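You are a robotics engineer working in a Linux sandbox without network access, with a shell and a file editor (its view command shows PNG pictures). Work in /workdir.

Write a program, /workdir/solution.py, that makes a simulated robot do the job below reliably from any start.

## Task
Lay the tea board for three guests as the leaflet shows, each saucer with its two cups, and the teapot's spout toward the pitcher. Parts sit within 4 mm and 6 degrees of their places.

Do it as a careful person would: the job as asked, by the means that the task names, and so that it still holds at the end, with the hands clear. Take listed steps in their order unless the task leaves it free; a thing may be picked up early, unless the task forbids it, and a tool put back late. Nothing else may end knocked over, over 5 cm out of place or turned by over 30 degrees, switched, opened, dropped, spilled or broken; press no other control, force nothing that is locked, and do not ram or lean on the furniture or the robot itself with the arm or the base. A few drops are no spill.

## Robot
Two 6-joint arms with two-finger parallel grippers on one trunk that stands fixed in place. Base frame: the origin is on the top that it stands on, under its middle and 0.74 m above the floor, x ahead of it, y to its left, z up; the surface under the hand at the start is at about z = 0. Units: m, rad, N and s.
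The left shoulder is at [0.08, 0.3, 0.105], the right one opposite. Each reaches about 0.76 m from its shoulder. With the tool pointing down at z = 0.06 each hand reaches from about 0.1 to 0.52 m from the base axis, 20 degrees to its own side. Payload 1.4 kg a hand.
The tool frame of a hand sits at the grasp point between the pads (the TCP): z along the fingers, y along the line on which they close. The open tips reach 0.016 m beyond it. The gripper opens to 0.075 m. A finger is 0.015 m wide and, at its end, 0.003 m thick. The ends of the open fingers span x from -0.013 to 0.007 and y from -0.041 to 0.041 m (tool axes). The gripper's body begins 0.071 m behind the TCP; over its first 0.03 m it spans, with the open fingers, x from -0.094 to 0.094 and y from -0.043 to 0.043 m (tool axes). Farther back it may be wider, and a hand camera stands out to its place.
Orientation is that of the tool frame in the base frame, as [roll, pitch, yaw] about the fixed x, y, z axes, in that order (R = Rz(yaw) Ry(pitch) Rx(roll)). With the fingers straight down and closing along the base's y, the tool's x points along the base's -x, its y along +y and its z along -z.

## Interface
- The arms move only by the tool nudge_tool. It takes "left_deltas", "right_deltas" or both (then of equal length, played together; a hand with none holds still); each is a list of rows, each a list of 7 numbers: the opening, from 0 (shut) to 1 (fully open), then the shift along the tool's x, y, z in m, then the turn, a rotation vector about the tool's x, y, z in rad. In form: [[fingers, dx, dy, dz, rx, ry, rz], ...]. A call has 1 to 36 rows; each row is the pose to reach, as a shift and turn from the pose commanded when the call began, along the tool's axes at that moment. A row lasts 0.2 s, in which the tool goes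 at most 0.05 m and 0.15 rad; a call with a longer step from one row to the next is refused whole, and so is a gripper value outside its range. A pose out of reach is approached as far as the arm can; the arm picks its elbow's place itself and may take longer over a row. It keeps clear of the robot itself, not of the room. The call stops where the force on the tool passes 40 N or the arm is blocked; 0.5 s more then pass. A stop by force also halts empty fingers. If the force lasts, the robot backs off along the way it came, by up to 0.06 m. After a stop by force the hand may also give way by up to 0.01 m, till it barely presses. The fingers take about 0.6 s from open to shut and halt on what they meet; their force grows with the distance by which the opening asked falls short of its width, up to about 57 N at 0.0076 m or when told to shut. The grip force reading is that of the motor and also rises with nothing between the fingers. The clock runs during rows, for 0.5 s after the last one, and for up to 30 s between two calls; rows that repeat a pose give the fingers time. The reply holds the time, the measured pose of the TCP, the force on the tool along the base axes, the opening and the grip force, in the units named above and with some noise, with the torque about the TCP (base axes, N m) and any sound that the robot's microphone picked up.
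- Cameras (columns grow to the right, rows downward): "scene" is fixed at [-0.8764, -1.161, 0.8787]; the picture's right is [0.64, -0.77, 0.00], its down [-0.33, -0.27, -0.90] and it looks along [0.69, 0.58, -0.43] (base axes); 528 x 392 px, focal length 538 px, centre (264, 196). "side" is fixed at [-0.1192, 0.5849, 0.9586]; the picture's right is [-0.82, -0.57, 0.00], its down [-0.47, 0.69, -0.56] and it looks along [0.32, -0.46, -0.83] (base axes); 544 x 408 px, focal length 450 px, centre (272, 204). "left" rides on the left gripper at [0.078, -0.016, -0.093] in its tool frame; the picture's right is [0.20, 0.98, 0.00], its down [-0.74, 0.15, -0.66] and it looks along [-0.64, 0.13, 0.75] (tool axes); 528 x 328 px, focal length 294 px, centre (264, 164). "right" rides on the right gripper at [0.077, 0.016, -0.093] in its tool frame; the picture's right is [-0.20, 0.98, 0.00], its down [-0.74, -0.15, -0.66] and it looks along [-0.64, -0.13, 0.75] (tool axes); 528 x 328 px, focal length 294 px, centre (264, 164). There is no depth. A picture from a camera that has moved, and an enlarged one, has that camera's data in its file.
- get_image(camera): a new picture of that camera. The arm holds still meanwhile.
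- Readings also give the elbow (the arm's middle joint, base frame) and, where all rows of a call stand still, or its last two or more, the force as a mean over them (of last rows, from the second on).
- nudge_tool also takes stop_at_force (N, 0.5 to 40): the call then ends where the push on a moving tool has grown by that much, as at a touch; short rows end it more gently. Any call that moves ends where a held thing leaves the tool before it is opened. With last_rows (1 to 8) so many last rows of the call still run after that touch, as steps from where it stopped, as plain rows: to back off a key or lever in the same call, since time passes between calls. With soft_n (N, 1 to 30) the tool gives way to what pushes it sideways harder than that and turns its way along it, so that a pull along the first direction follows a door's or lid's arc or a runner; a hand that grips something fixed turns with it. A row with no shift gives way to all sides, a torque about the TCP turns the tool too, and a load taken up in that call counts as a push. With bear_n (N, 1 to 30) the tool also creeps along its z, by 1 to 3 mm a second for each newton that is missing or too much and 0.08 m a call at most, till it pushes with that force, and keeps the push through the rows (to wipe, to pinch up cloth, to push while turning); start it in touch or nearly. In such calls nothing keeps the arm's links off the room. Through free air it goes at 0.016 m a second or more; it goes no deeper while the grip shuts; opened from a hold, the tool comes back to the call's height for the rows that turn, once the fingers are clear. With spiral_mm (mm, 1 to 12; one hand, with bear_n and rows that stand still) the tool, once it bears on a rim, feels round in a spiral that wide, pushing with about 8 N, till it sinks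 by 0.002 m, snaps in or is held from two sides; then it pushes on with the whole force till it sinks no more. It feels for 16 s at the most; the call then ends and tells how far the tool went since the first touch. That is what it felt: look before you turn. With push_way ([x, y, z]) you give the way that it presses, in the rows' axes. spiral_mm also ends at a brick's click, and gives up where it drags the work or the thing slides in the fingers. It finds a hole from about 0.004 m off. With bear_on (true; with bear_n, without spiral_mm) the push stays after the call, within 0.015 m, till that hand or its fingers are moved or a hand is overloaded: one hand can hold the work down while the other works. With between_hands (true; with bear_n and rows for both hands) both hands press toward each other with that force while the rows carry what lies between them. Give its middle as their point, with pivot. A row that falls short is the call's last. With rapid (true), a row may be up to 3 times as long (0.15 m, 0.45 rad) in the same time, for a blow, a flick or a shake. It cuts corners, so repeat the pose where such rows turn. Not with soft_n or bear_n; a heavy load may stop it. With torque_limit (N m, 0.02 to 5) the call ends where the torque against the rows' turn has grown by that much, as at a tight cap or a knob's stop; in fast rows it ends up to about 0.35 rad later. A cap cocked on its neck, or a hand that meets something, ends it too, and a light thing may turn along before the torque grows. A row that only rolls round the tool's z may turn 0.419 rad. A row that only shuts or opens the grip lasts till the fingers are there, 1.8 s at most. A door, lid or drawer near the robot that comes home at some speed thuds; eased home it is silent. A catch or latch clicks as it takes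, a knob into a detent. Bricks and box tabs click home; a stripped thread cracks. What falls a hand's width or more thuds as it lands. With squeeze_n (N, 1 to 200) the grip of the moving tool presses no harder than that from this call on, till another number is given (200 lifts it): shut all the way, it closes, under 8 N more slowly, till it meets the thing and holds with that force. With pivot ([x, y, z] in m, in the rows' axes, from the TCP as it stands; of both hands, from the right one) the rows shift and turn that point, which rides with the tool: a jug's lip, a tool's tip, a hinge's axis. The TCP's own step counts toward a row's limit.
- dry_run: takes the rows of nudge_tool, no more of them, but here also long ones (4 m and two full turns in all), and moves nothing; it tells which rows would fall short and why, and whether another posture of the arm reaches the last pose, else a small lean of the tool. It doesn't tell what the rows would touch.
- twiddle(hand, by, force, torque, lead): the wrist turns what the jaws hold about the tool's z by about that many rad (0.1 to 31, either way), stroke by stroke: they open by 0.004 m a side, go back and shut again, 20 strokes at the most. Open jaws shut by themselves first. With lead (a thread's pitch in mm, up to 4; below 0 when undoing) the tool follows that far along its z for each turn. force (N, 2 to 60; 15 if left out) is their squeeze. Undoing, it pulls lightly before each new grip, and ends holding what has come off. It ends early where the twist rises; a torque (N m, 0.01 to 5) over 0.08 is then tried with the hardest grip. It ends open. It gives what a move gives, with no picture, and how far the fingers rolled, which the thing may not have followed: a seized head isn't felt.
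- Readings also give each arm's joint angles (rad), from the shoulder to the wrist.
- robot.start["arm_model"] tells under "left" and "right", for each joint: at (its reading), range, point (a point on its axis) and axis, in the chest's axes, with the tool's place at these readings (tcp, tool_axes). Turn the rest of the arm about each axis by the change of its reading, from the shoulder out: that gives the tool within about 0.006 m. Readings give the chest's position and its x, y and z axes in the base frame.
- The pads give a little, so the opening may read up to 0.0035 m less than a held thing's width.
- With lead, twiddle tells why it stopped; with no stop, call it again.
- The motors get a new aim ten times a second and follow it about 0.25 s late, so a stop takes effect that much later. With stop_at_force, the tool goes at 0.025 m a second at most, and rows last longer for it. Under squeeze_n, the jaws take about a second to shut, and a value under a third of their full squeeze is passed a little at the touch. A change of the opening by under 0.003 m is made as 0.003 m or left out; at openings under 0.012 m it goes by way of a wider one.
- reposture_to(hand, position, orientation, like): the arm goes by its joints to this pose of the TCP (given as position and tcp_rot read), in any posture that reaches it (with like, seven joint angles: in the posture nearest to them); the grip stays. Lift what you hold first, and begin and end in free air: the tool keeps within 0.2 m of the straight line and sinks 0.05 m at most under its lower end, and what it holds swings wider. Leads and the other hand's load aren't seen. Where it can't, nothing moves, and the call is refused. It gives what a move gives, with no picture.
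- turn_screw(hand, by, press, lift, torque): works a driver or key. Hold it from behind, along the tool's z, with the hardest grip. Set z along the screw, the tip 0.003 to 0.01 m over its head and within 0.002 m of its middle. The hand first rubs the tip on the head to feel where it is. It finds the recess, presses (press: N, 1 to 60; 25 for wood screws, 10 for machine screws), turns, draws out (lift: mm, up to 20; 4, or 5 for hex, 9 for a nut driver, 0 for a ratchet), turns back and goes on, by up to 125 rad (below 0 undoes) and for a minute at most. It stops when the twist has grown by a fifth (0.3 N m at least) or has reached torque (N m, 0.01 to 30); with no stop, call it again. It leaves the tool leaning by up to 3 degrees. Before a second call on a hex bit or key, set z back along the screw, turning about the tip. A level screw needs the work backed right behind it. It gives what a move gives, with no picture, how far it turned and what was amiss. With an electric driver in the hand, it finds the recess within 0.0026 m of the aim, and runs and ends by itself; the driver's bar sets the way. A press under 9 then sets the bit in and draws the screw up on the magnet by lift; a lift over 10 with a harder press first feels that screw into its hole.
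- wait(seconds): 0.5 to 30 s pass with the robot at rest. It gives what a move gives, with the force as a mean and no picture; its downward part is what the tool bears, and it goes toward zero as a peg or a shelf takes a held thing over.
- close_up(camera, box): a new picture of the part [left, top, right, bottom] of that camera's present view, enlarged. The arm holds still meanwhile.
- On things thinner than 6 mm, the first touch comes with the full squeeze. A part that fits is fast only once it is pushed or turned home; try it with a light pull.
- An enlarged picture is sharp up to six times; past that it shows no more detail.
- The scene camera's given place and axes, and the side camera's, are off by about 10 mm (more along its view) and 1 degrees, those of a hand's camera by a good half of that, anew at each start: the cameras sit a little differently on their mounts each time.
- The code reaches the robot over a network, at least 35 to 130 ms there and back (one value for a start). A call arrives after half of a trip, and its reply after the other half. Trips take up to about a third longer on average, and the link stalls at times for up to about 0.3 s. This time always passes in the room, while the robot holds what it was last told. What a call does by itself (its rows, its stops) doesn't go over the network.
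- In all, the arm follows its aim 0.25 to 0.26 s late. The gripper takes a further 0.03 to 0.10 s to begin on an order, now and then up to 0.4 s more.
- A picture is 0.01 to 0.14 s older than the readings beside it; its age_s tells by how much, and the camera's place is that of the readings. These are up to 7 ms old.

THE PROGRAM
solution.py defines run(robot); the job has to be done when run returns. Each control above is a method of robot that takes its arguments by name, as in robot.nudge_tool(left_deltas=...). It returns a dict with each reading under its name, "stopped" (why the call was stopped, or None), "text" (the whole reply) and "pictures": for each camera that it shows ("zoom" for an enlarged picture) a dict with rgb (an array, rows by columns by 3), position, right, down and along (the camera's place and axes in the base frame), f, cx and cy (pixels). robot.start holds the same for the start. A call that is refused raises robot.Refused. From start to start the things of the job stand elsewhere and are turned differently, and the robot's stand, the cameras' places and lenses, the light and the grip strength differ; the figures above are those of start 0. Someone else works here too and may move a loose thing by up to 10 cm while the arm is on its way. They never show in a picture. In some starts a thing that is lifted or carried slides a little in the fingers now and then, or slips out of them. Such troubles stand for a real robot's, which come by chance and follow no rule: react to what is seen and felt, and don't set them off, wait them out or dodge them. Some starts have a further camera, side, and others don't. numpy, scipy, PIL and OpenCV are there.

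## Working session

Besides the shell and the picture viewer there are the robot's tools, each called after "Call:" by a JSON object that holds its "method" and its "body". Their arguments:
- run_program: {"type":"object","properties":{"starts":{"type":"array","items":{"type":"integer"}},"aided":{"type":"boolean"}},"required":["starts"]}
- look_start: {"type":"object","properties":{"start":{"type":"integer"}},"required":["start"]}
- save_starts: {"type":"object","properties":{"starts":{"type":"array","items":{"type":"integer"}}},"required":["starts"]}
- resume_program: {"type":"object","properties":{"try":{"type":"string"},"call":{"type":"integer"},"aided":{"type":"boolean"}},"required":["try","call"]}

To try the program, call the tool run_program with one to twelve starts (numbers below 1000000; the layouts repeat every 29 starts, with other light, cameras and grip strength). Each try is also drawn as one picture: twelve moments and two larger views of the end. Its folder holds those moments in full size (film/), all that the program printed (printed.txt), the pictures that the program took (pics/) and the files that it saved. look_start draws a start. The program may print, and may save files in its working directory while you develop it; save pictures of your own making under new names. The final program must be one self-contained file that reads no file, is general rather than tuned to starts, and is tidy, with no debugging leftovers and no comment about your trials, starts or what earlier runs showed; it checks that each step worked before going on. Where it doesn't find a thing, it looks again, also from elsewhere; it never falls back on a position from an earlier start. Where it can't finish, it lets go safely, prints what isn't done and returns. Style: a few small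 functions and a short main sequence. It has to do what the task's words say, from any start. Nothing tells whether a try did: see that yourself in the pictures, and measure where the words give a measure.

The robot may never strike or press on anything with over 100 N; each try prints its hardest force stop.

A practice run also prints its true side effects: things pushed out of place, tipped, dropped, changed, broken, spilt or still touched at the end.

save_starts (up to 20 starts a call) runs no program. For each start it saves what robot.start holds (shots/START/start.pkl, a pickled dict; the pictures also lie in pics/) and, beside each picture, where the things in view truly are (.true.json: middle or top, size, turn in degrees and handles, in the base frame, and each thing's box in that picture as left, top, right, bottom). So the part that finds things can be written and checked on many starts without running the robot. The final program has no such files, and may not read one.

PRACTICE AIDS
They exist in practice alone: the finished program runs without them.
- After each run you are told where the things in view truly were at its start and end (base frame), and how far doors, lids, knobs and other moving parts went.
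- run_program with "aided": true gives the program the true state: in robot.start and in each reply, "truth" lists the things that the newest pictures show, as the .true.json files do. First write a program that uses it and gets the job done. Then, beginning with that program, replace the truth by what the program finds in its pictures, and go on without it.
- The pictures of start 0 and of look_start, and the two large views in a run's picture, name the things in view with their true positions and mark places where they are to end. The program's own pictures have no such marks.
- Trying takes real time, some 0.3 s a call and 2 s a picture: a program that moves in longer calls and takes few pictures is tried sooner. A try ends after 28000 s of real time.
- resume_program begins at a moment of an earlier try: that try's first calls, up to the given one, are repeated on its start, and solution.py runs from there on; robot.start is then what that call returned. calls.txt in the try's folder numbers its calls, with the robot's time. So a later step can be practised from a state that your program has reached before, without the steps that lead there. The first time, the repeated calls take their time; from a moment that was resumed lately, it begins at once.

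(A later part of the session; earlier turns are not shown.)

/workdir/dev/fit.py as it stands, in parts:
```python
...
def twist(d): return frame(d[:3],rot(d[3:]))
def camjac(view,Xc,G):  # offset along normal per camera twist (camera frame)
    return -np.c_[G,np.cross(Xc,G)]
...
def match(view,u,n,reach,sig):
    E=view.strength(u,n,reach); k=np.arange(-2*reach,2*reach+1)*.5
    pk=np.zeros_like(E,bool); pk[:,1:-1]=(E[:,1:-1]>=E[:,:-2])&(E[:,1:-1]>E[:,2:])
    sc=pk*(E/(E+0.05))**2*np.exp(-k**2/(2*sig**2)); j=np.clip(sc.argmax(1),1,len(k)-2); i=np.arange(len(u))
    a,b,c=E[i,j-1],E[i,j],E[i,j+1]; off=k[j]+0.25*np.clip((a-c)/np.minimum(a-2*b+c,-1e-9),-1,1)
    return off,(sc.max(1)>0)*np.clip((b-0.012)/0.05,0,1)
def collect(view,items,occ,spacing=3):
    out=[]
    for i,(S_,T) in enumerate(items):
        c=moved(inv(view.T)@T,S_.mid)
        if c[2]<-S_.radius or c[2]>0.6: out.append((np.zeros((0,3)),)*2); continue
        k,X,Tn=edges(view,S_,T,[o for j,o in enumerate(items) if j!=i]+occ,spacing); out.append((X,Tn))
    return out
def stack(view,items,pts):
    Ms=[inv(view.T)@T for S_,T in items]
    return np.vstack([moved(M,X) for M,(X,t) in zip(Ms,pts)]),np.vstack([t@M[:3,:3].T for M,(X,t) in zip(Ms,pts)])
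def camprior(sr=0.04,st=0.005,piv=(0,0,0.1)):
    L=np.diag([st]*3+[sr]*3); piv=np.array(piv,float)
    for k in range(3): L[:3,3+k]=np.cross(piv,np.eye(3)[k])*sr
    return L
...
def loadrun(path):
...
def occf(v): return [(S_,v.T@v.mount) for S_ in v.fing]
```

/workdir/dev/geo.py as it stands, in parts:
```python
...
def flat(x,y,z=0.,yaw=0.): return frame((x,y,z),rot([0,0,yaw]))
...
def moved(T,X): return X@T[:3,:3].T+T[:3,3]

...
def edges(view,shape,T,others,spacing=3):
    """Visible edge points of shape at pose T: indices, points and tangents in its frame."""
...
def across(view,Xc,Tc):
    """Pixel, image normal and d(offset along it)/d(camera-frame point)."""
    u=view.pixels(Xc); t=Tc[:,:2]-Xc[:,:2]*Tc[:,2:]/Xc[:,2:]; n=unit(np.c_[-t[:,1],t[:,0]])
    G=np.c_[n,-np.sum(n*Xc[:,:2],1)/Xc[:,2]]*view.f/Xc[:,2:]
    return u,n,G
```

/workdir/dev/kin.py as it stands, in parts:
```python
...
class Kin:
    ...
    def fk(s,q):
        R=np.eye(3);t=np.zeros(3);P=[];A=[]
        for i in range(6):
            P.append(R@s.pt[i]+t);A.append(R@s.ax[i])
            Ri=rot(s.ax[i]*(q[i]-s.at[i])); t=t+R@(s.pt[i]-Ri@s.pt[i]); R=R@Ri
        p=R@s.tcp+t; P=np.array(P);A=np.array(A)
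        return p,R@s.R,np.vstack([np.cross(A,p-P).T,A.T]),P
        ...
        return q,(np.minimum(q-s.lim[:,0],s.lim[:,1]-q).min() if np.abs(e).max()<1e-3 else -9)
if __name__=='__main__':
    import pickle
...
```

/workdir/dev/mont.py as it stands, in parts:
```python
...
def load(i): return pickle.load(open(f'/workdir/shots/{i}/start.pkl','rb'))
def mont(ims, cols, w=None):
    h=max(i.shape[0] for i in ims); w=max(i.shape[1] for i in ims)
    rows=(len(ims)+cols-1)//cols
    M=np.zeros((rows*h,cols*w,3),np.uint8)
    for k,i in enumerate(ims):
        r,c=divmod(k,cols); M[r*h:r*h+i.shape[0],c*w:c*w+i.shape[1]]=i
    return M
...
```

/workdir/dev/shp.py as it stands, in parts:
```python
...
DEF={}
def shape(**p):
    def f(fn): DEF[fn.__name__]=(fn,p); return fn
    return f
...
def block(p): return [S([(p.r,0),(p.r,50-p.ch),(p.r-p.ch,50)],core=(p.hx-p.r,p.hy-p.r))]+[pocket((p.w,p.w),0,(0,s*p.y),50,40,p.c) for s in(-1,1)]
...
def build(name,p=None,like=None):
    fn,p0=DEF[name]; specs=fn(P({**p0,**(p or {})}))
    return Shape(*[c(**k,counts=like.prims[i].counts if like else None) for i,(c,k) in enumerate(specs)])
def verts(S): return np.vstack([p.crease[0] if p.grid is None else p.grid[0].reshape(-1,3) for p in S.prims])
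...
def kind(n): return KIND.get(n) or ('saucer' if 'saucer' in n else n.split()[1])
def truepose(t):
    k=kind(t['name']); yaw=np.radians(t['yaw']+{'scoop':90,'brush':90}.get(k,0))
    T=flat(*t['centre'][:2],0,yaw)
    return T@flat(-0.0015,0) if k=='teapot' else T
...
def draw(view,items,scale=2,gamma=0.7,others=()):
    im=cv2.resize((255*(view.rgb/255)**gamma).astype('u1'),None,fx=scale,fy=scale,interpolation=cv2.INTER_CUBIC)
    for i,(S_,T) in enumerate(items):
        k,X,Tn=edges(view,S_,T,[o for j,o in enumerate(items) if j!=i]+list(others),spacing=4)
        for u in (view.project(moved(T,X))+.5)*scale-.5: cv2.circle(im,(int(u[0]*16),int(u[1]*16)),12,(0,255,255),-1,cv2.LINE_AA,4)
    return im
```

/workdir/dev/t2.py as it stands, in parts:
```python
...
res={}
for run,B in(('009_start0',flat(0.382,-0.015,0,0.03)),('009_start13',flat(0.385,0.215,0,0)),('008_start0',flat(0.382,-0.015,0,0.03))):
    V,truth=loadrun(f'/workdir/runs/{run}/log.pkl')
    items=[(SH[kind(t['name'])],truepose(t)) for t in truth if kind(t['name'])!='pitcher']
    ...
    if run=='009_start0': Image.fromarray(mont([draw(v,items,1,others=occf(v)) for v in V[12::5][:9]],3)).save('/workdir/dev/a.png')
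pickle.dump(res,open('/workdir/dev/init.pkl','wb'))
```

View /workdir/dev/a.png

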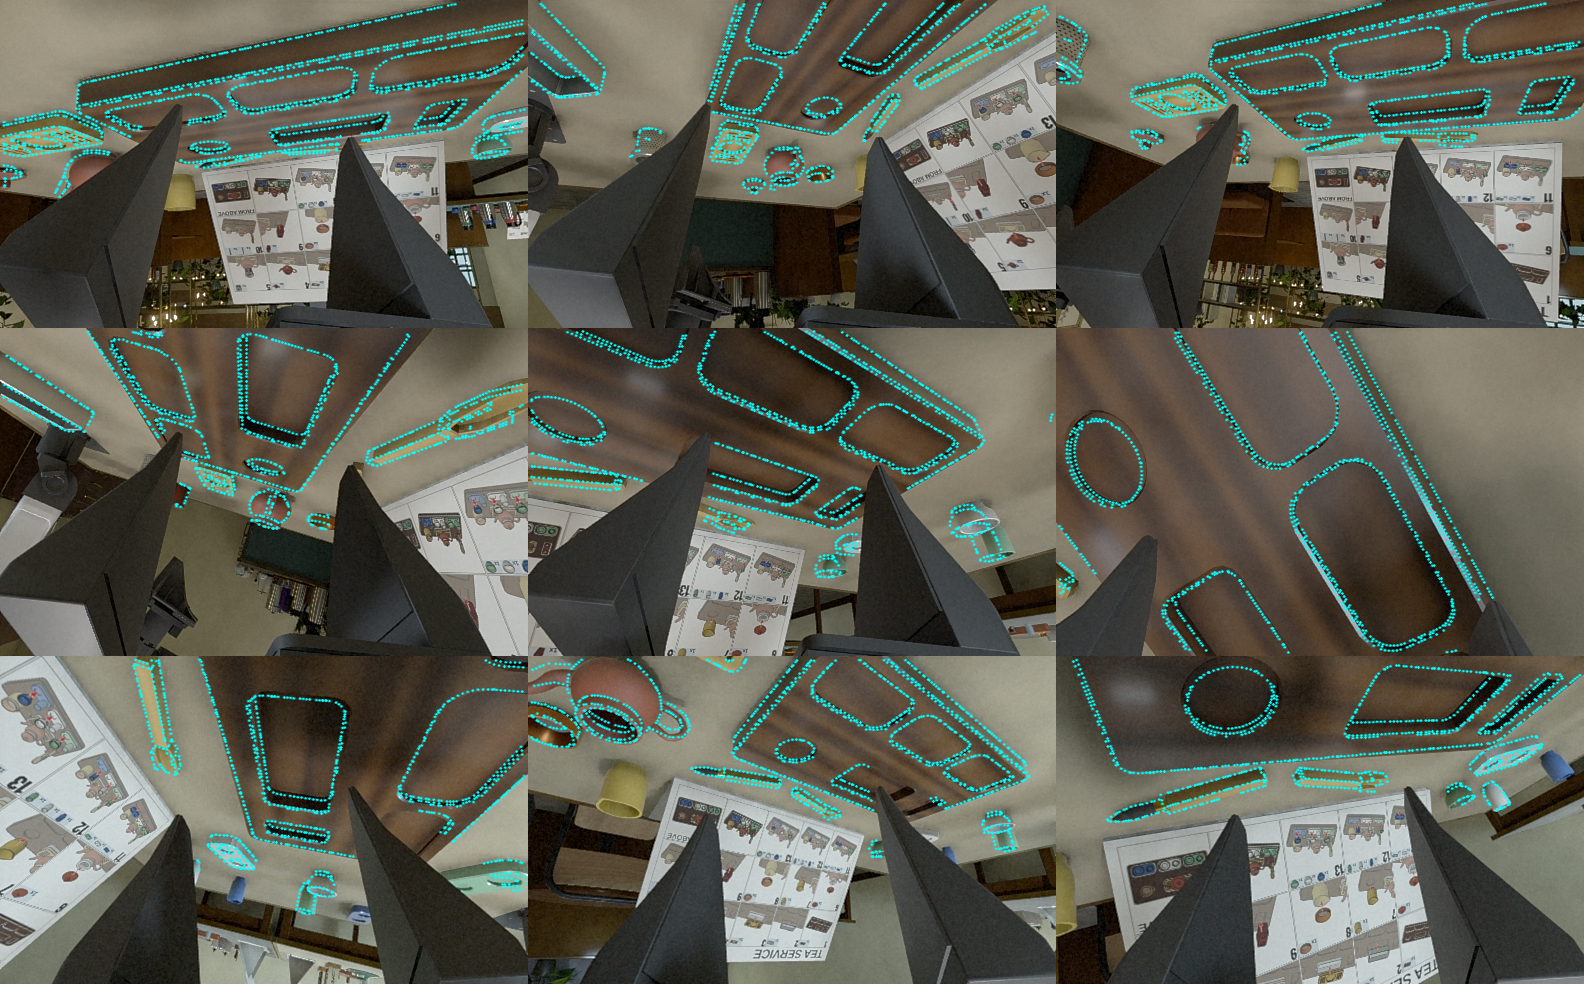

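```bash
cd /workdir; cat > dev/bundle.py <<'E'
import sys,time; sys.path.insert(0,'/workdir/dev')
from fit import *; import pickle,os; from mont import *
class Bundle:
    def __init__(s):
        s.par={n:dict(DEF[n][1]) for n in DEF}; s.views=[]; s.scenes={}
    def shapes(s): s.SH={n:build(n,s.par[n]) for n in DEF}
    def items(s,v): return [(s.SH[o['kind']],o['T']) for o in s.scenes[v.scene]]
    def step(s,sig,free=True,psig=1.0):
        s.shapes(); idx={}; n=0
        def slot(key,k):
            nonlocal n
            if key not in idx: idx[key]=np.arange(n,n+k); n+=k
            return idx[key]
        dV={};tree={}
        for nm in DEF:
            V0=verts(s.SH[nm]); tree[nm]=cKDTree(V0); slot(nm,len(s.par[nm]))
            dV[nm]=np.stack([(verts(build(nm,{**s.par[nm],k:x+0.02},s.SH[nm]))-V0)/0.02 for k,x in s.par[nm].items()],-1)
        for sc,O in s.scenes.items():
            for i in range(len(O)): slot((sc,i),3)
        for v in s.views: slot(v.cam,6)
        H=np.zeros((n,n)); g=np.zeros(n); stat={}
        for v in s.views:
            it=s.items(v); pts=collect(v,it,occf(v),4); v.q=[0,0]
            for i,((S_,T),(X,Tn)) in enumerate(zip(it,pts)):
                if len(X)<8: continue
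                o=s.scenes[v.scene][i]; M=inv(v.T)@T; Xc=moved(M,X); u,nn,G=across(v,Xc,Tn@M[:3,:3].T)
                sg=sig*(v.f/294.5)**0.6
                off,w=match(v,u,nn,int(3*sg)+1,sg); w=w/(1+(off/(sg*.6))**2)*0.3; Go=G@M[:3,:3]
                J=np.c_[camjac(v,Xc,G),Go[:,:2],np.cross(X,Go)[:,2],np.einsum('ni,nik->nk',Go,dV[o['kind']][tree[o['kind']].query(X)[1]])]
                k=np.r_[idx[v.cam],idx[(v.scene,i)],idx[o['kind']]]
                H[np.ix_(k,k)]+=J.T@(J*w[:,None]); g[k]+=J.T@(w*off)
                good=(np.abs(off)<0.8*(v.f/294.5)**0.6)&(w>0.01); stat.setdefault(o['kind'],[]).append(good); v.q[0]+=good.sum(); v.q[1]+=len(good)
        for nm in DEF:
            for k,(p,x) in zip(idx[nm],s.par[nm].items()):
                w=1/(psig*(0.15 if p in('lw','pw') else 1))**2 if free and (nm,p) not in FIX else 1e6; H[k,k]+=w+4; g[k]+=w*((DEF[nm][1][p]-x) if free else 0)
        for sc,O in s.scenes.items():
            for i,o in enumerate(O):
                k=idx[(sc,i)]; D=inv(o['T'])@o['T0']; w=1/np.array(o['sig'])**2
                H[k,k]+=w; g[k]+=w*np.r_[D[:2,3],np.arctan2(D[1,0],D[0,0])]
        L=camprior(0.03,0.006); Li=np.linalg.inv(L@L.T); done=set()
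        for v in s.views:
            if v.cam in done: continue
            done.add(v.cam); k=idx[v.cam]; D=inv(v.T)@v.T0; H[np.ix_(k,k)]+=Li; g[k]+=Li@np.r_[D[:3,3],Rotation.from_matrix(D[:3,:3]).as_rotvec()]
        d=np.linalg.solve(H,g); C=np.linalg.inv(H)
        for nm in DEF:
            for k,p in zip(idx[nm],s.par[nm]): s.par[nm][p]+=d[k]
        for sc,O in s.scenes.items():
            for i,o in enumerate(O): e=d[idx[(sc,i)]]; o['T']=o['T']@flat(e[0],e[1],0,e[2])
        for v in s.views: v.T=v.T@twist(d[idx[v.cam]]); v.cov=C[np.ix_(idx[v.cam],idx[v.cam])]
        print(sig,{k:round(np.concatenate(x).mean(),2).item() for k,x in stat.items()})
    def show(s):
        for nm in DEF: print(nm,','.join(f'{k}={x:.1f}' for k,x in s.par[nm].items()))
FIX={('teapot','h'),('brush','L'),('scoop','L'),('pan','hx'),('pan','hy'),('grate','hx'),('grate','hy'),('block','hx'),('block','hy'),('saucer','hx'),('saucer','hy')}
def scene(truth,B):
    O=[]
    for t in truth:
        k=kind(t['name']); T=truepose(t); sg=[0.0005,0.0005,0.008]
        if k=='pitcher': sg=[0.004,0.004,0.3]
        if k=='teapot': sg=[0.003,0.001,0.02]
        O.append(dict(kind=k,name=t['name'],T=T,T0=T,sig=sg))
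    return O+[dict(kind='board',name='board',T=B,T0=B,sig=[0.02,0.02,0.1])]
def save(b):
    for v in b.views:
        v.__dict__.pop('ori',None)
    pickle.dump((b.par,b.scenes,[(v.run,v.k,v.T,v.cov,v.q) for v in b.views]),open('/workdir/dev/bundle.pkl','wb'))
def restore():
    b=Bundle(); par,b.scenes,VT=pickle.load(open('/workdir/dev/bundle.pkl','rb'))
    for n in DEF: b.par[n].update({k:x for k,x in par.get(n,{}).items() if k in b.par[n]})
    for run in dict.fromkeys(x[0] for x in VT):
        V,truth=loadrun(f'/workdir/runs/{run}/log.pkl'); D={x[1]:x for x in VT if x[0]==run}
        for i,v in enumerate(V):
            if v.k not in D: continue
            v.run=run; v.scene=run[3:]; v.T,v.cov,v.q=D[v.k][2:]; v.cam=V[i-1].cam if v.zoom else (run,v.k); b.views.append(v)
    b.shapes(); return b
if __name__=='__main__':
    res=pickle.load(open('/workdir/dev/init.pkl','rb')); b=Bundle(); b.shapes()
    for run in('009_start0','009_start13','008_start0'):
        V,truth=loadrun(f'/workdir/runs/{run}/log.pkl'); b.scenes.setdefault(run[3:],scene(truth,res[run[3:]]))
        for i,v in enumerate(V):
            v.run=run; v.scene=run[3:]; v.T=res[run][i-1 if v.zoom else i]; v.cam=V[i-1].cam if v.zoom else (run,v.k); b.views.append(v)
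    for sc,O in b.scenes.items():
        o=[o for o in O if o['kind']=='pitcher'][0]; best=[]
        for a in range(8):
            T=o['T0']@flat(0,0,0,a*np.pi/4)@flat(-0.002,0); q=0
            for v in b.views:
                if v.scene!=sc: continue
                k,X,Tn=edges(v,b.SH['pitcher'],T,occf(v))
                if len(k)>10:
                    M=inv(v.T)@T; u,n,G=across(v,moved(M,X),Tn@M[:3,:3].T); off,w=match(v,u,n,4,2); q+=np.sum(w*np.exp(-off**2/4)-0.3)
            best.append((q,a,T))
        print([round(x[0]) for x in best]); o['T']=o['T0']=max(best,key=lambda x:x[0])[2]
    for sig,free in((3,0),(3,0),(2.5,1),(2.5,1),(2,1),(2,1),(2,1),(1.5,1),(1.5,1),(1.5,1),(1.2,1),(1.2,1)): b.step(sig,free,2)
    b.show(); save(b)
E
time python3 dev/bundle.py | tail -17
cat > dev/t3.py <<'E'
from bundle import *
b=restore()
Z=[v for v in b.views if v.run=='008_start0' and v.zoom]
ims=[draw(v,b.items(v),1,others=occf(v))[::-1,::-1] for v in Z]
Image.fromarray(mont(ims[:12],3)).save('/workdir/dev/a.png');Image.fromarray(mont(ims[12:],3)).save('/workdir/dev/b.png')
E
python3 dev/t3.py
```

```text
1.5 {'grate': 0.71, 'teapot': 0.74, 'lid': 0.82, 'pitcher': 0.61, 'strainer': 0.78, 'scoop': 0.77, 'brush': 0.84, 'board': 0.84, 'tasting': 0.63, 'aroma': 0.64, 'saucer': 0.67, 'pan': 0.66, 'infuser': 0.68, 'block': 0.89}
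1.2 {'grate': 0.71, 'teapot': 0.77, 'lid': 0.82, 'pitcher': 0.62, 'strainer': 0.78, 'scoop': 0.78, 'brush': 0.85, 'board': 0.85, 'tasting': 0.64, 'aroma': 0.66, 'saucer': 0.69, 'pan': 0.67, 'infuser': 0.71, 'block': 0.89}
1.2 {'grate': 0.72, 'teapot': 0.78, 'lid': 0.82, 'pitcher': 0.63, 'strainer': 0.78, 'scoop': 0.78, 'brush': 0.85, 'board': 0.85, 'tasting': 0.64, 'aroma': 0.66, 'saucer': 0.69, 'pan': 0.67, 'infuser': 0.73, 'block': 0.89}
board hx=99.9,hy=180.0,r=16.3,h=24.7,ch=1.7,sx=-61.0,sy=112.9,shx=26.0,shy=49.8,sr=18.1,sd=3.2,pc=0.2,px=41.2,py=24.9,phx=29.7,phy=62.7,pr=12.0,pd=16.2,bx=41.2,by=139.9,bhx=33.4,bhy=15.5,br=6.4,bd=9.9,jx=41.0,jy=-118.1,jr=23.8,jd=4.1
pan r=10.0,w=2.7,fl=4.3,hx=62.0,hy=29.0
grate r=11.6,w=1.9,z=5.2,wr=22.7,wd=4.1,wc=0.3,s0=32.9,ds=9.0,sw=1.5,sl=17.0,hx=62.0,hy=29.0
teapot fr=20.3,fz=5.0,r1=28.3,r2=35.5,r3=37.2,r4=35.5,r5=31.2,nr=25.9,nz=51.2,ir=21.8,h=61.0,h0z=43.3,h1x=-48.2,h1z=51.6,h2x=-60.2,h2z=43.2,h3x=-60.6,h3z=33.4,h4x=-55.2,h4z=23.8,h5x=-45.9,h5z=19.5,h6z=17.0,hr=3.5,s0z=23.8,s0r=7.7,s1x=47.5,s1z=30.3,s1r=6.4,s2x=54.8,s2z=43.6,s2r=4.6,s3x=64.2,s3z=56.3,s3r=3.6
infuser r=20.2,R=25.3,z=46.3,ir=18.1
lid r=16.8,z=7.0,R=25.9,z2=9.9,kr=7.1,kz=18.2,kt=28.7,tr=4.0
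pitcher fr=22.6,fz=6.3,r1=26.2,r2=28.1,R=27.4,ir=25.2,lip=8.1,lw=0.6,z0=39.9,pw=1.5
strainer r=22.1,z=6.7,R=28.6,ir=26.0,br=17.0,bz=3.5
block r=5.4,ch=0.9,y=18.0,w=6.4,c=1.6,hx=15.0,hy=33.0
brush w=5.8,l=84.4,fr=5.1,fz=96.0,br=5.5,bz=110.0,b2=4.1,L=130.0
scoop w=5.9,l=84.4,x1=97.9,x2=124.2,hw=10.5,tw=6.5,L=138.0,t=3.6,wz=8.9,w0=6.0
saucer r=16.5,h=12.7,ch=-0.3,x1=-27.1,r1=12.0,x2=22.2,r2=15.1,d=3.3,hx=49.0,hy=25.0
tasting fr=13.5,fz=6.5,r1=20.6,r2=22.6,R=23.4,ir=20.7
aroma fr=11.2,fz=4.9,r1=15.2,r2=15.8,R=15.0,ir=13.3
real	2m11.716s
user	2m36.111s
sys	0m1.057s
```

View /workdir/dev/a.png

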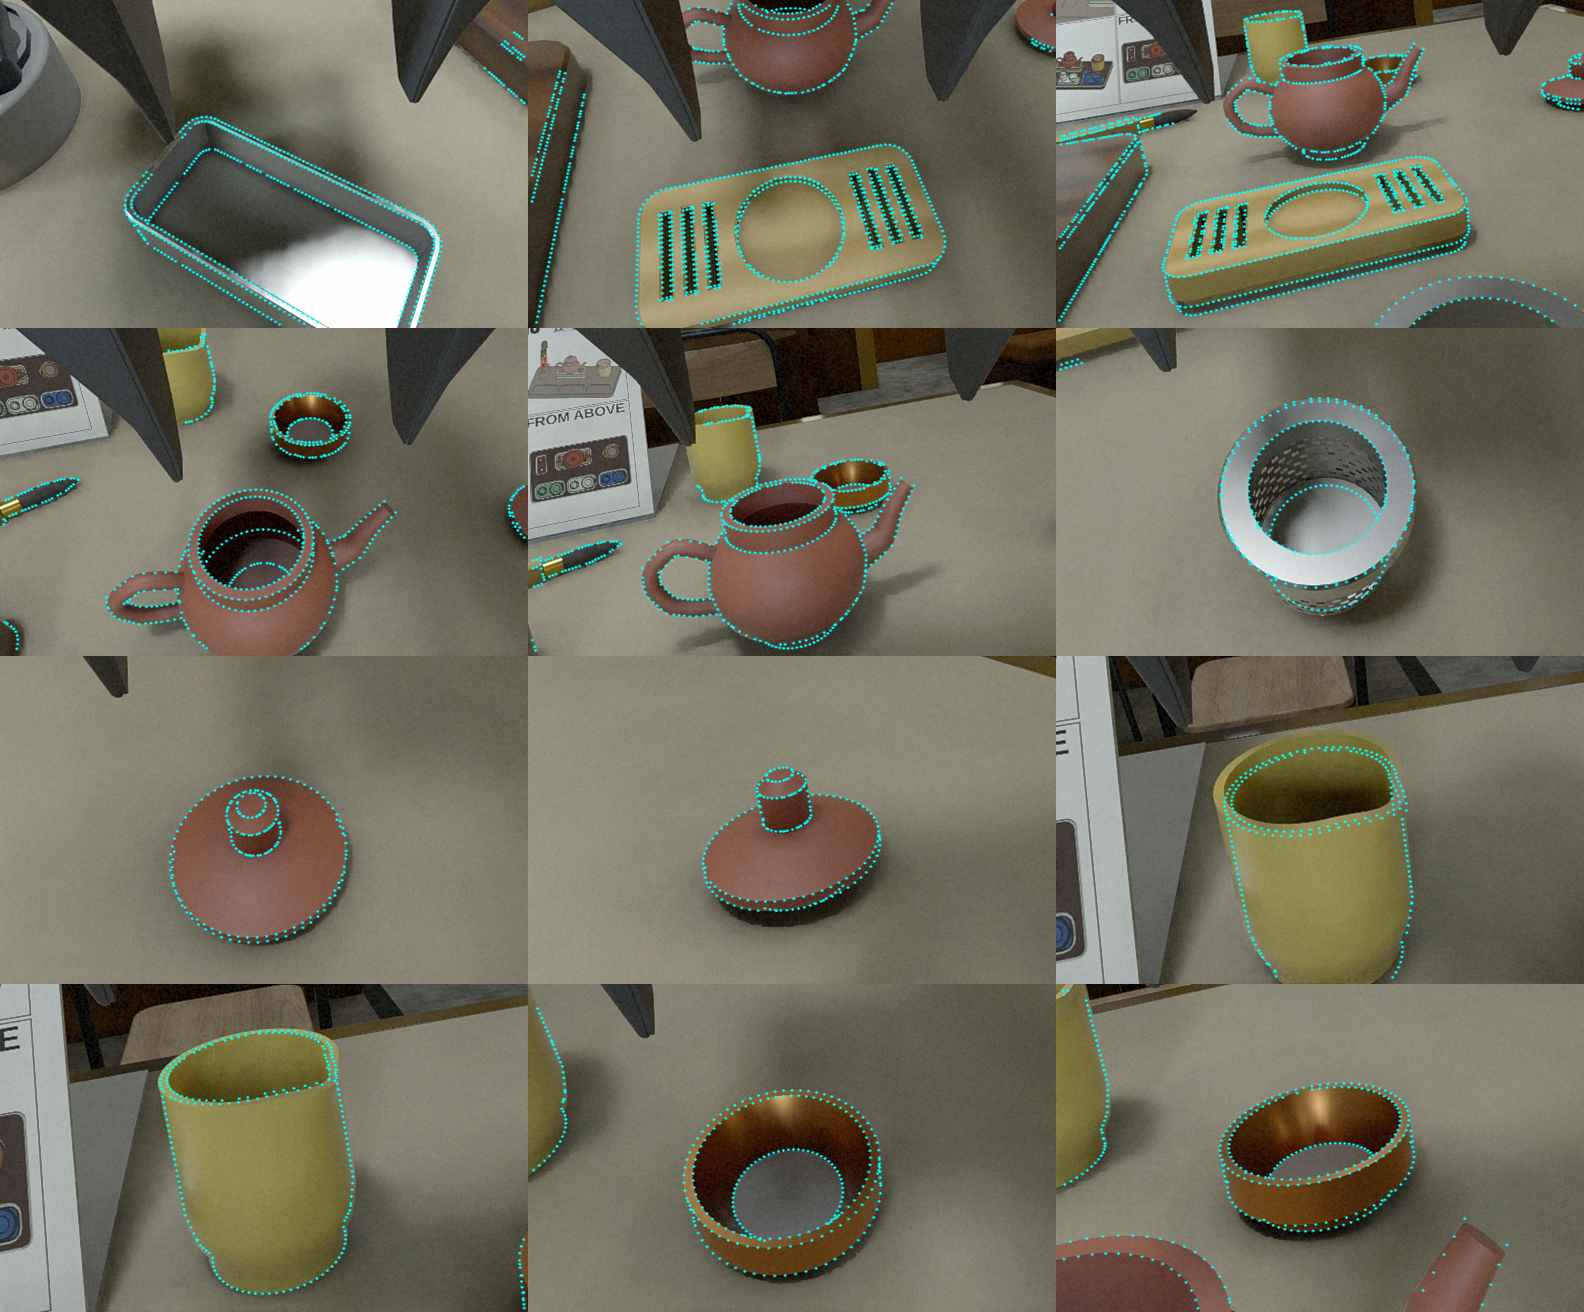

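```bash
cd /workdir; cat > dev/t4.py <<'E'
from bundle import *
from kin import Kin
np.set_printoptions(precision=2,suppress=True,linewidth=170)
b=restore(); D=[]
for run in('009_start0','009_start13'):
  st=load(int(run.split('start')[1]))
  for h in('left','right'):
    K=Kin(st,h); V=[v for v in b.views if v.run==run and v.h==h and v.tag=='board']
    rows=[]
    for v in V:
        q=np.array(v.rd[h+'_joint angles'])[[0,1,3,4,5,6]]; p,R,J,P=K.fk(q)
        Tt=v.T@v.mount; e=np.r_[Tt[:3,3]-v.tool[:3,3],Rotation.from_matrix(Tt[:3,:3]@v.tool[:3,:3].T).as_rotvec()]
        rows.append(dict(q=q,J=J,e=e,R=R,p=p,P=P,cov=v.cov,Tc=v.T,fk=p-v.tool[:3,3],qual=v.q[0]/v.q[1]))
    D.append((run,h,rows))
    E=np.array([r['e'] for r in rows]); print(run,h,'fk err',np.abs([r['fk'] for r in rows]).max(0)*1e3,'mean',E.mean(0)*[1e3,1e3,1e3,57,57,57],'sd',E.std(0)*[1e3,1e3,1e3,57,57,57])
    A=np.vstack([np.c_[r['J'],np.kron(np.eye(2),r['R'])] for r in rows]); W=np.tile([1,1,1,.25,.25,.25],len(rows))
    x=np.linalg.lstsq(np.vstack([A*W[:,None],np.diag([0.02]*6+[0.1]*3+[0.05]*3)]),np.r_[E.ravel()*W,np.zeros(12)],rcond=None)[0]
    res=(E.ravel()-A@x).reshape(-1,6); print('  dq',x[:6]*57.3,'mount',x[6:9]*1e3,x[9:]*57.3,'res',res.std(0)*[1e3,1e3,1e3,57,57,57])
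    if run=='009_start0' and h=='right' or run=='009_start13' and h=='left':
      for i,(r,e) in enumerate(zip(rows,res)):
        print('   q',r['q'],'dq',np.linalg.solve(r['J'],e)*57.3,'dir',np.sign(r['q']-rows[i-1]['q']).astype(int),round(r['qual'],2))
pickle.dump(D,open('/workdir/dev/kinerr.pkl','wb'))
E
python3 dev/t4.py
```

```text
009_start0 left fk err [0.5  0.46 0.86] mean [-1.54 -1.82 -0.37 -0.21 -0.46 -2.61] sd [2.19 1.57 2.13 0.84 0.76 0.31]
  dq [ 0.08 -0.06  1.21 -1.26 -0.99 -2.28] mount [-1.77 -0.64 -4.33] [-0.02 -0.44  0.37] res [1.07 0.78 1.69 0.2  0.18 0.19]
009_start0 right fk err [0.47 0.4  0.55] mean [-4.34  1.87 -4.04  0.83 -1.08 -1.36] sd [2.59 4.65 1.35 0.41 0.51 0.16]
  dq [ 0.24 -0.56  1.68 -2.43 -0.24  1.3 ] mount [ 6.55  1.82 -2.12] [ 0.89 -0.    0.19] res [0.84 1.18 1.8  0.19 0.18 0.17]
   q [0.62 0.29 1.52 1.2  1.55 1.04] dq [-0.03 -0.58  1.23 -0.98  0.    0.1 ] dir [-1  1 -1  1 -1  1] 0.85
   q [0.88 0.32 1.43 1.06 1.9  1.22] dq [-0.26 -0.35  1.17 -0.98 -0.06 -0.25] dir [ 1  1 -1 -1  1  1] 0.83
   q [ 0.66  0.37  1.45  0.94  1.44 -1.08] dq [ 0.51  0.2  -0.07 -0.07  0.79  0.38] dir [-1  1  1 -1 -1 -1] 0.81
   q [ 0.66  0.06  1.45  1.44  1.78 -1.22] dq [ 0.18  0.23 -0.45  0.65  0.15  0.41] dir [ 0 -1  1  1  1 -1] 0.87
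   q [ 1.06 -0.29  1.83  1.24  1.96  1.4 ] dq [ 0.33 -0.75  0.53 -0.01  0.1   0.12] dir [ 1 -1  1 -1  1  1] 0.86
   q [-0.03 -0.34  1.84  1.44  1.14 -1.77] dq [-0.82 -0.1  -0.48  0.53 -0.3  -0.75] dir [-1 -1  1  1 -1 -1] 0.8
   q [ 0.32 -0.32  1.81  1.26  1.44 -0.52] dq [-0.27 -0.18 -0.23  0.28 -0.26 -0.22] dir [ 1  1 -1 -1  1  1] 0.86
   q [ 0.83  0.13  1.5   1.22  1.63 -0.5 ] dq [ 0.46  0.11  0.23 -0.18  0.26  0.31] dir [ 1  1 -1 -1  1  1] 0.9
   q [0.87 0.08 1.79 0.86 1.73 0.29] dq [-0.06  0.25  0.03 -0.17  0.06 -0.17] dir [ 1 -1  1 -1  1  1] 0.89
   q [ 0.96 -0.38  1.89  1.15  1.78  0.9 ] dq [ 0.88  0.08 -0.29  0.37  0.56  0.8 ] dir [ 1 -1  1  1  1  1] 0.84
   q [0.47 0.49 1.31 1.15 1.23 0.52] dq [-0.02 -0.71  1.56 -1.24  0.05  0.25] dir [-1  1 -1  1 -1 -1] 0.85
   q [ 0.38  0.23  1.7   0.74  1.25 -0.07] dq [ 0.17  0.17 -0.14 -0.12  0.12  0.03] dir [-1 -1  1 -1  1 -1] 0.81
   q [ 0.64 -0.37  2.15  0.92  1.58 -0.04] dq [ 0.04 -0.13 -0.25  0.31  0.07  0.03] dir [ 1 -1  1  1  1  1] 0.79
   q [0.42 0.62 1.02 1.37 1.52 0.45] dq [-0.2  -0.99  2.23 -1.42 -0.03  0.  ] dir [-1  1 -1  1 -1  1] 0.89
   q [ 0.35 -0.26  2.11  0.85  1.13 -0.44] dq [ 0.49 -0.2  -0.29  0.09  0.34  0.26] dir [-1 -1  1 -1 -1 -1] 0.82
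   q [1.09 0.28 1.32 1.27 1.97 1.34] dq [ 0.29 -0.25  0.97 -0.59  0.13  0.18] dir [ 1  1 -1  1  1  1] 0.85
   q [ 0.68 -0.5   2.24  0.81  1.77  0.86] dq [-0.04 -0.32 -0.32  0.34 -0.17 -0.32] dir [-1 -1  1 -1 -1 -1] 0.83
   q [-0.08 -0.59  2.07  1.21  1.07 -1.34] dq [-0.58 -0.18 -0.5   0.47 -0.39 -0.5 ] dir [-1 -1 -1  1 -1 -1] 0.79
   q [ 0.3  -0.11  1.68  1.28  1.15 -0.54] dq [ 0.31 -0.52  0.2  -0.21  0.18  0.35] dir [ 1  1 -1  1  1  1] 0.88
   q [ 0.7   0.48  1.02  1.46  1.85 -0.09] dq [-0.15 -0.43  1.04 -0.42 -0.2   0.01] dir [ 1  1 -1  1  1  1] 0.85
   q [ 0.97  0.13  1.6   1.37  1.85 -0.5 ] dq [ 0.21  0.09  0.47 -0.24  0.05  0.48] dir [ 1 -1  1 -1 -1 -1] 0.91
   q [-0.16  0.07  1.61  1.43  1.06 -1.31] dq [-0.18 -0.5   0.28 -0.23 -0.12  0.25] dir [-1 -1  1  1 -1 -1] 0.71
   q [ 0.79 -0.08  1.83  0.99  1.87 -0.13] dq [ 0.06  0.21 -0.34  0.34 -0.05  0.03] dir [ 1 -1  1 -1  1  1] 0.89
   q [ 0.88 -0.06  1.86  1.02  1.93  0.43] dq [-0.11 -0.01  0.06 -0.09 -0.01 -0.05] dir [1 1 1 1 1 1] 0.77
   q [0.54 0.06 1.81 0.94 1.79 1.15] dq [-0.4  -0.45  0.53 -0.42 -0.18 -0.29] dir [-1  1 -1 -1 -1  1] 0.81
   q [ 0.75 -0.04  1.84  1.13  1.6  -1.23] dq [ 0.69  0.12 -0.04  0.1   0.74  0.97] dir [ 1 -1  1  1 -1 -1] 0.78
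009_start13 left fk err [0.33 0.83 0.62] mean [ 5.2  -3.62 -5.42  1.96  0.33 -1.69] sd [6.16 4.23 2.7  0.49 0.34 0.31]
  dq [ 1.67  1.08 -1.73  1.48  1.1  -0.56] mount [-0.24  6.84  8.82] [-0.66  0.24  0.02] res [2.66 2.59 2.17 0.33 0.45 0.29]
   q [0.53 0.44 1.22 1.39 1.86 1.1 ] dq [ 0.2   0.74 -1.75  1.12  0.15  0.07] dir [ 1  1 -1  1  1  1] 0.81
   q [ 0.35 -0.01  1.89  0.99  1.7  -0.53] dq [ 0.26  0.27 -0.27  0.37  0.2   0.24] dir [-1 -1  1 -1 -1 -1] 0.8
   q [ 0.27  0.1   1.62  1.1   1.6  -1.67] dq [ 0.56  1.11 -1.65  1.19  0.83  0.33] dir [-1  1 -1  1 -1 -1] 0.7
   q [ 0.66  0.13  1.67  1.07  1.85 -0.29] dq [-0.65  0.77 -1.14  0.74  0.   -0.61] dir [ 1  1  1 -1  1  1] 0.77
   q [-0.32 -0.07  1.76  1.34  1.29 -1.51] dq [ 0.68 -0.85  0.97 -0.41  0.07  0.9 ] dir [-1 -1  1  1 -1 -1] 0.69
   q [-0.04  0.4   1.36  1.33  1.26 -0.63] dq [-0.26 -0.43  0.2  -0.12 -0.3  -0.12] dir [ 1  1 -1 -1 -1  1] 0.75
   q [ 0.07  0.37  1.43  1.44  1.39 -1.56] dq [-0.13  0.68 -1.24  0.34 -0.39  0.1 ] dir [ 1 -1  1  1  1 -1] 0.68
   q [0.33 0.24 1.52 1.33 1.6  0.75] dq [-0.03 -0.43  0.25 -0.32 -0.16  0.15] dir [ 1 -1  1 -1  1  1] 0.74
   q [0.82 0.01 1.75 1.32 2.   1.29] dq [ 0.43  1.29 -0.74  0.25  0.63  0.74] dir [ 1 -1  1 -1  1  1] 0.79
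   q [ 0.4   0.39  1.18  1.44  1.66 -0.93] dq [-0.55  1.98 -3.52  2.19 -0.21 -0.36] dir [-1  1 -1  1 -1 -1] 0.72
   q [ 0.09 -0.1   1.99  1.04  1.37  0.79] dq [ 1.13 -1.3   1.56 -1.27  0.54  1.13] dir [-1 -1  1 -1 -1  1] 0.83
   q [ 0.58  0.02  1.85  1.35  1.77 -1.23] dq [-0.21  2.05 -2.35  0.92 -0.27  0.19] dir [ 1  1 -1  1  1 -1] 0.76
   q [ 0.73 -0.17  2.06  1.23  2.01 -0.77] dq [-0.4   2.07 -1.49  0.49 -0.21  0.29] dir [ 1 -1  1 -1  1  1] 0.79
   q [-0.02  0.38  1.41  1.31  1.09 -0.99] dq [-0.38 -0.2   0.1  -0.34 -0.11 -0.04] dir [-1  1 -1  1 -1 -1] 0.69
   q [-0.02  0.45  1.28  1.34  1.23 -0.05] dq [-0.37 -1.08  1.13 -0.84 -0.18  0.15] dir [ 1  1 -1  1  1  1] 0.81
   q [0.49 0.16 1.71 1.01 1.96 0.38] dq [ 0.23  0.69 -0.83  1.    0.41  0.5 ] dir [ 1 -1  1 -1  1  1] 0.74
   q [ 0.44 -0.24  1.9   1.12  1.78 -0.7 ] dq [ 0.73  1.07 -0.51  0.28  0.63  0.72] dir [-1 -1  1  1 -1 -1] 0.81
   q [ 0.04 -0.48  2.26  0.87  1.65 -0.13] dq [ 1.72 -1.25  1.65 -0.32  1.12  1.52] dir [-1 -1  1 -1 -1  1] 0.69
   q [-0.28  0.48  1.27  1.44  1.1  -1.27] dq [-0.59  0.57 -1.46  1.2   0.09 -0.33] dir [-1  1 -1  1 -1 -1] 0.56
   q [-0.46 -0.34  1.89  1.41  1.13 -1.45] dq [ 1.5  -1.92  2.18 -1.49  0.24  1.75] dir [-1 -1  1 -1  1 -1] 0.73
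   q [ 0.23 -0.23  1.88  1.09  1.39  0.7 ] dq [ 0.43 -1.1   1.72 -1.46  0.58  0.52] dir [ 1  1 -1 -1  1  1] 0.75
   q [ 0.15 -0.14  1.68  1.42  1.45  0.11] dq [ 1.42 -0.46  0.53 -0.6   0.54  1.79] dir [-1  1 -1  1  1 -1] 0.76
   q [ 0.05 -0.13  1.84  1.03  1.42 -0.49] dq [ 0.72 -0.88  1.03 -0.4   0.73  0.65] dir [-1  1  1 -1 -1 -1] 0.77
   q [0.85 0.19 1.7  1.15 2.12 1.01] dq [-0.26  1.01 -1.07  0.71  0.32 -0.04] dir [ 1  1 -1  1  1  1] 0.76
   q [ 0.5  -0.42  1.84  1.33  1.74  1.18] dq [-0.25 -0.29 -0.63  0.76 -0.75 -1.1 ] dir [-1 -1  1  1 -1  1] 0.69
   q [ 0.13 -0.41  2.11  1.07  1.29 -1.4 ] dq [ 1.57  0.08  0.94 -1.61  1.13  1.4 ] dir [-1  1  1 -1 -1 -1] 0.79
009_start13 right fk err [0.64 0.81 0.6 ] mean [-10.07   6.25   8.43   3.32  -2.34   2.75] sd [4.57 3.17 5.38 1.08 1.16 0.36]
  dq [ 0.98 -1.49  3.43 -4.8  -1.02 -1.43] mount [  0.98   2.42 -12.09] [ 0.1  -1.24 -0.25] res [2.97 3.48 6.32 1.07 0.81 0.35]
```

```bash
cd /workdir; cat > dev/t5.py <<'E'
import pickle,numpy as np
np.set_printoptions(precision=2,suppress=True,linewidth=190)
D=pickle.load(open('/workdir/dev/kinerr.pkl','rb'))
def sk(v): return np.array([[0,-v[2],v[1]],[v[2],0,-v[0]],[-v[1],v[0],0]])
def grav(r):
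    P=r['P']; pts=[(1,(P[1]+P[2])/2,1.4),(2,(P[2]+P[3])/2,1.0),(3,P[4],0.5),(4,P[5],0.4),(5,r['p']+r['R']@[-0.04,0,-0.09],0.7)]
    ax=r['J'][3:].T
    return np.array([sum(np.cross(c-P[i],[0,0,-9.8*m])@ax[i] for k,c,m in pts if k>=i) for i in range(6)])
def feats(r,prev,names):
    J=r['J']; F={'off':(J,0.04),'mount':(np.kron(np.eye(2),r['R']),[.005]*3+[.012]*3),'lin':(J*(r['q']-[.4,.1,1.6,1.2,1.6,0]),0.03),'quad':(J*(r['q']-[.4,.1,1.6,1.2,1.6,0])**2,0.03),
      'grav':(J*grav(r),0.01),'sg':(J*np.tanh(grav(r)/0.05),0.01),'dir':(J*np.sign(r['q']-prev['q']),0.01),'base':(np.block([[np.eye(3),-sk(r['p']-r['P'][0])],[np.zeros((3,3)),np.eye(3)]]),[.005]*3+[.012]*3),
      'len':(np.vstack([np.diff(r['P'],axis=0).T[:,1:3],np.zeros((3,2))]),0.02)}
    return np.hstack([F[n][0] for n in names]),np.concatenate([np.ones(F[n][0].shape[1])*F[n][1] for n in names])
for names in(['off','mount'],['off','mount','base'],['off','mount','lin'],['off','mount','grav'],['off','mount','len'],['off','mount','dir'],['off','mount','lin','quad'],['off','mount','lin','dir'],['off','mount','grav','dir'],['off','mount','grav','lin'],['off','mount','lin','quad','grav','dir','base','len']):
    print(names)
    for run,h,rows in D:
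        A=[feats(r,rows[i-1],names) for i,r in enumerate(rows)]; sg=A[0][1]; A=np.array([a[0] for a in A]); E=np.array([r['e'] for r in rows]); W=np.array([1,1,1,.25,.25,.25])/0.0006
        wt=np.ones(len(rows))
        def solve(m): return np.linalg.lstsq(np.vstack([(A*W[:,None]*m[:,None,None]).reshape(-1,len(sg)),np.diag(1/sg)]),np.r_[(E*W*m[:,None]).ravel(),0*sg],rcond=None)[0]
        for it in range(8):
            x=solve(wt); e=np.linalg.norm((E-A@x)*W,axis=1); wt=1/np.sqrt(1+(e/np.median(e)/1.3)**4)
        loo=np.array([E[i]-A[i]@solve(wt*(np.arange(len(rows))!=i)) for i in range(len(rows))])
        print('   ',run[3:],h,np.median(np.abs(loo),0)*1.48*[1e3,1e3,1e3,57,57,57],(x[12:]*57.3)[:18] if len(names)<5 else '')
E
python3 dev/t5.py
```

```text
['off', 'mount']
    _start0 left [1.44 0.85 2.1  0.21 0.25 0.24] []
    _start0 right [1.26 1.35 2.45 0.19 0.29 0.15] []
    _start13 left [3.01 3.3  2.29 0.39 0.56 0.25] []
    _start13 right [2.5  3.99 4.94 0.36 0.47 0.45] []
['off', 'mount', 'base']
    _start0 left [0.63 0.66 0.45 0.1  0.12 0.14] [-0.09  0.12 -0.09  0.75 -0.67  0.02]
    _start0 right [0.6  0.71 0.48 0.11 0.1  0.09] [-0.31 -0.19  0.09 -0.32 -0.53 -0.01]
    _start13 left [0.49 1.39 0.58 0.2  0.11 0.13] [ 0.36 -0.86 -0.19  0.14 -0.3   0.02]
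    _start13 right [0.91 1.35 1.3  0.21 0.21 0.33] [-0.71 -0.75 -0.07 -0.37 -0.49  0.03]
['off', 'mount', 'lin']
    _start0 left [1.08 0.71 2.18 0.26 0.25 0.19] [ 0.6  -0.4  -0.42 -0.38 -0.1   0.12]
    _start0 right [1.14 1.13 1.31 0.27 0.24 0.21] [ 0.47  0.51 -0.27 -0.2   0.15  0.03]
    _start13 left [3.35 3.29 1.64 0.39 0.63 0.29] [-0.22 -0.06  0.86  0.04  0.28 -0.1 ]
    _start13 right [1.95 3.03 3.08 0.54 0.44 0.2 ] [ 1.1   0.6  -1.01 -0.2  -0.68 -0.15]
['off', 'mount', 'grav']
    _start0 left [1.34 1.01 2.04 0.26 0.23 0.2 ] [-0.   -0.01 -0.13  0.32  0.63  0.02]
    _start0 right [1.18 1.34 1.39 0.31 0.23 0.17] [ 0.    0.09 -0.18  0.17  0.13  0.12]
    _start13 left [3.08 2.92 1.49 0.37 0.7  0.25] [ 0.   -0.08  0.48 -0.03 -0.51 -0.13]
    _start13 right [2.5  3.02 3.52 0.41 0.48 0.45] [-0.    0.16 -0.42 -0.36  1.91  0.28]
['off', 'mount', 'len']
    _start0 left [1.4  0.66 1.8  0.21 0.25 0.24] [-0.35 -0.32]
    _start0 right [0.75 1.32 1.05 0.21 0.24 0.15] [-0.29 -1.17]
    _start13 left [3.14 3.35 1.   0.42 0.56 0.25] [0.78 1.47]
    _start13 right [2.27 2.29 2.59 0.23 0.22 0.44] [-1.26 -2.27]
['off', 'mount', 'dir']
    _start0 left [1.57 0.84 1.95 0.2  0.29 0.22] [-0.03 -0.12 -0.   -0.03 -0.08 -0.04]
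    _start0 right [1.35 1.25 2.05 0.26 0.32 0.17] [ 0.06  0.11 -0.   -0.01 -0.02  0.02]
    _start13 left [3.27 3.72 2.48 0.54 0.62 0.29] [-0.19 -0.01  0.14  0.01 -0.05 -0.16]
    _start13 right [2.93 3.92 5.21 0.32 0.32 0.51] [ 0.04  0.09 -0.09  0.02 -0.13 -0.04]
['off', 'mount', 'lin', 'quad']
    _start0 left [1.   0.86 1.57 0.22 0.23 0.22] [ 0.23  0.15 -0.13 -0.47 -0.01  0.07  0.47 -1.77  0.44 -1.89  0.34  0.12]
    _start0 right [1.16 1.22 1.59 0.27 0.26 0.24] [ 0.48  0.34 -0.39 -0.39 -0.01  0.03 -0.14 -0.88  0.47 -0.91 -0.87  0.  ]
    _start13 left [2.66 2.76 1.75 0.36 0.62 0.29] [-0.64 -0.77  0.18 -0.14  0.34 -0.21 -1.31 -3.25  1.76  1.19  0.84 -0.15]
    _start13 right [2.05 3.23 3.2  0.62 0.42 0.25] [ 1.54  0.13 -1.36  0.14 -0.67 -0.08 -0.37  0.76 -0.48  0.94 -0.15 -0.13]
['off', 'mount', 'lin', 'dir']
    _start0 left [1.06 0.8  2.32 0.23 0.25 0.17] [ 0.75 -0.13 -0.36 -0.21  0.03  0.16 -0.07 -0.12  0.04 -0.03 -0.06 -0.05]
    _start0 right [1.15 1.18 1.38 0.3  0.23 0.21] [ 0.5   0.5  -0.31 -0.14  0.16  0.    0.    0.01  0.04 -0.02 -0.02  0.08]
    _start13 left [3.83 3.86 1.31 0.4  0.64 0.32] [ 0.01 -0.03  0.9  -0.27  0.42 -0.   -0.21 -0.03 -0.01  0.05 -0.11 -0.17]
    _start13 right [1.97 2.87 3.63 0.51 0.46 0.23] [ 1.13  0.89 -0.94 -0.01 -0.68 -0.23 -0.01 -0.07  0.01  0.01  0.02  0.07]
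['off', 'mount', 'grav', 'dir']
    _start0 left [1.48 0.83 2.14 0.2  0.31 0.21] [-0.    0.   -0.22  0.21  0.55  0.02 -0.02 -0.12  0.01 -0.04 -0.04 -0.02]
    _start0 right [1.19 1.15 1.48 0.3  0.24 0.19] [ 0.    0.09 -0.24  0.23  0.07  0.15  0.06 -0.01  0.03 -0.01 -0.    0.04]
    _start13 left [2.99 3.4  1.64 0.43 0.66 0.3 ] [-0.   -0.07  0.54  0.01 -0.66 -0.13 -0.21 -0.07  0.01  0.02 -0.14 -0.17]
    _start13 right [2.52 2.73 3.47 0.38 0.49 0.39] [ 0.    0.18 -0.49 -0.37  1.93  0.27  0.04 -0.09 -0.03 -0.01  0.04 -0.05]
['off', 'mount', 'grav', 'lin']
    _start0 left [0.91 0.74 2.36 0.24 0.21 0.18] [-0.    0.3  -0.24  0.46  0.12  0.06  0.56 -2.61 -0.32 -0.03 -0.05  0.09]
    _start0 right [1.07 1.26 1.38 0.25 0.21 0.21] [-0.    0.25  0.06  0.46  0.07  0.1   0.48 -1.53 -0.45  0.18  0.19  0.04]
    _start13 left [3.32 3.17 1.68 0.39 0.6  0.29] [ 0.   -0.24  0.67 -0.05 -0.11 -0.2  -0.25  2.05  0.78  0.58  0.17 -0.11]
    _start13 right [1.9  2.86 3.12 0.52 0.46 0.2 ] [-0.    0.21  0.48 -0.23  0.03  0.21  1.12 -0.96 -1.27  0.24 -0.62 -0.15]
['off', 'mount', 'lin', 'quad', 'grav', 'dir', 'base', 'len']
    _start0 left [0.49 0.57 0.34 0.08 0.1  0.07] 
    _start0 right [0.47 0.7  0.52 0.11 0.12 0.18] 
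    _start13 left [0.56 1.54 0.43 0.15 0.12 0.19] 
    _start13 right [1.26 1.63 1.38 0.16 0.2  0.14] 
```

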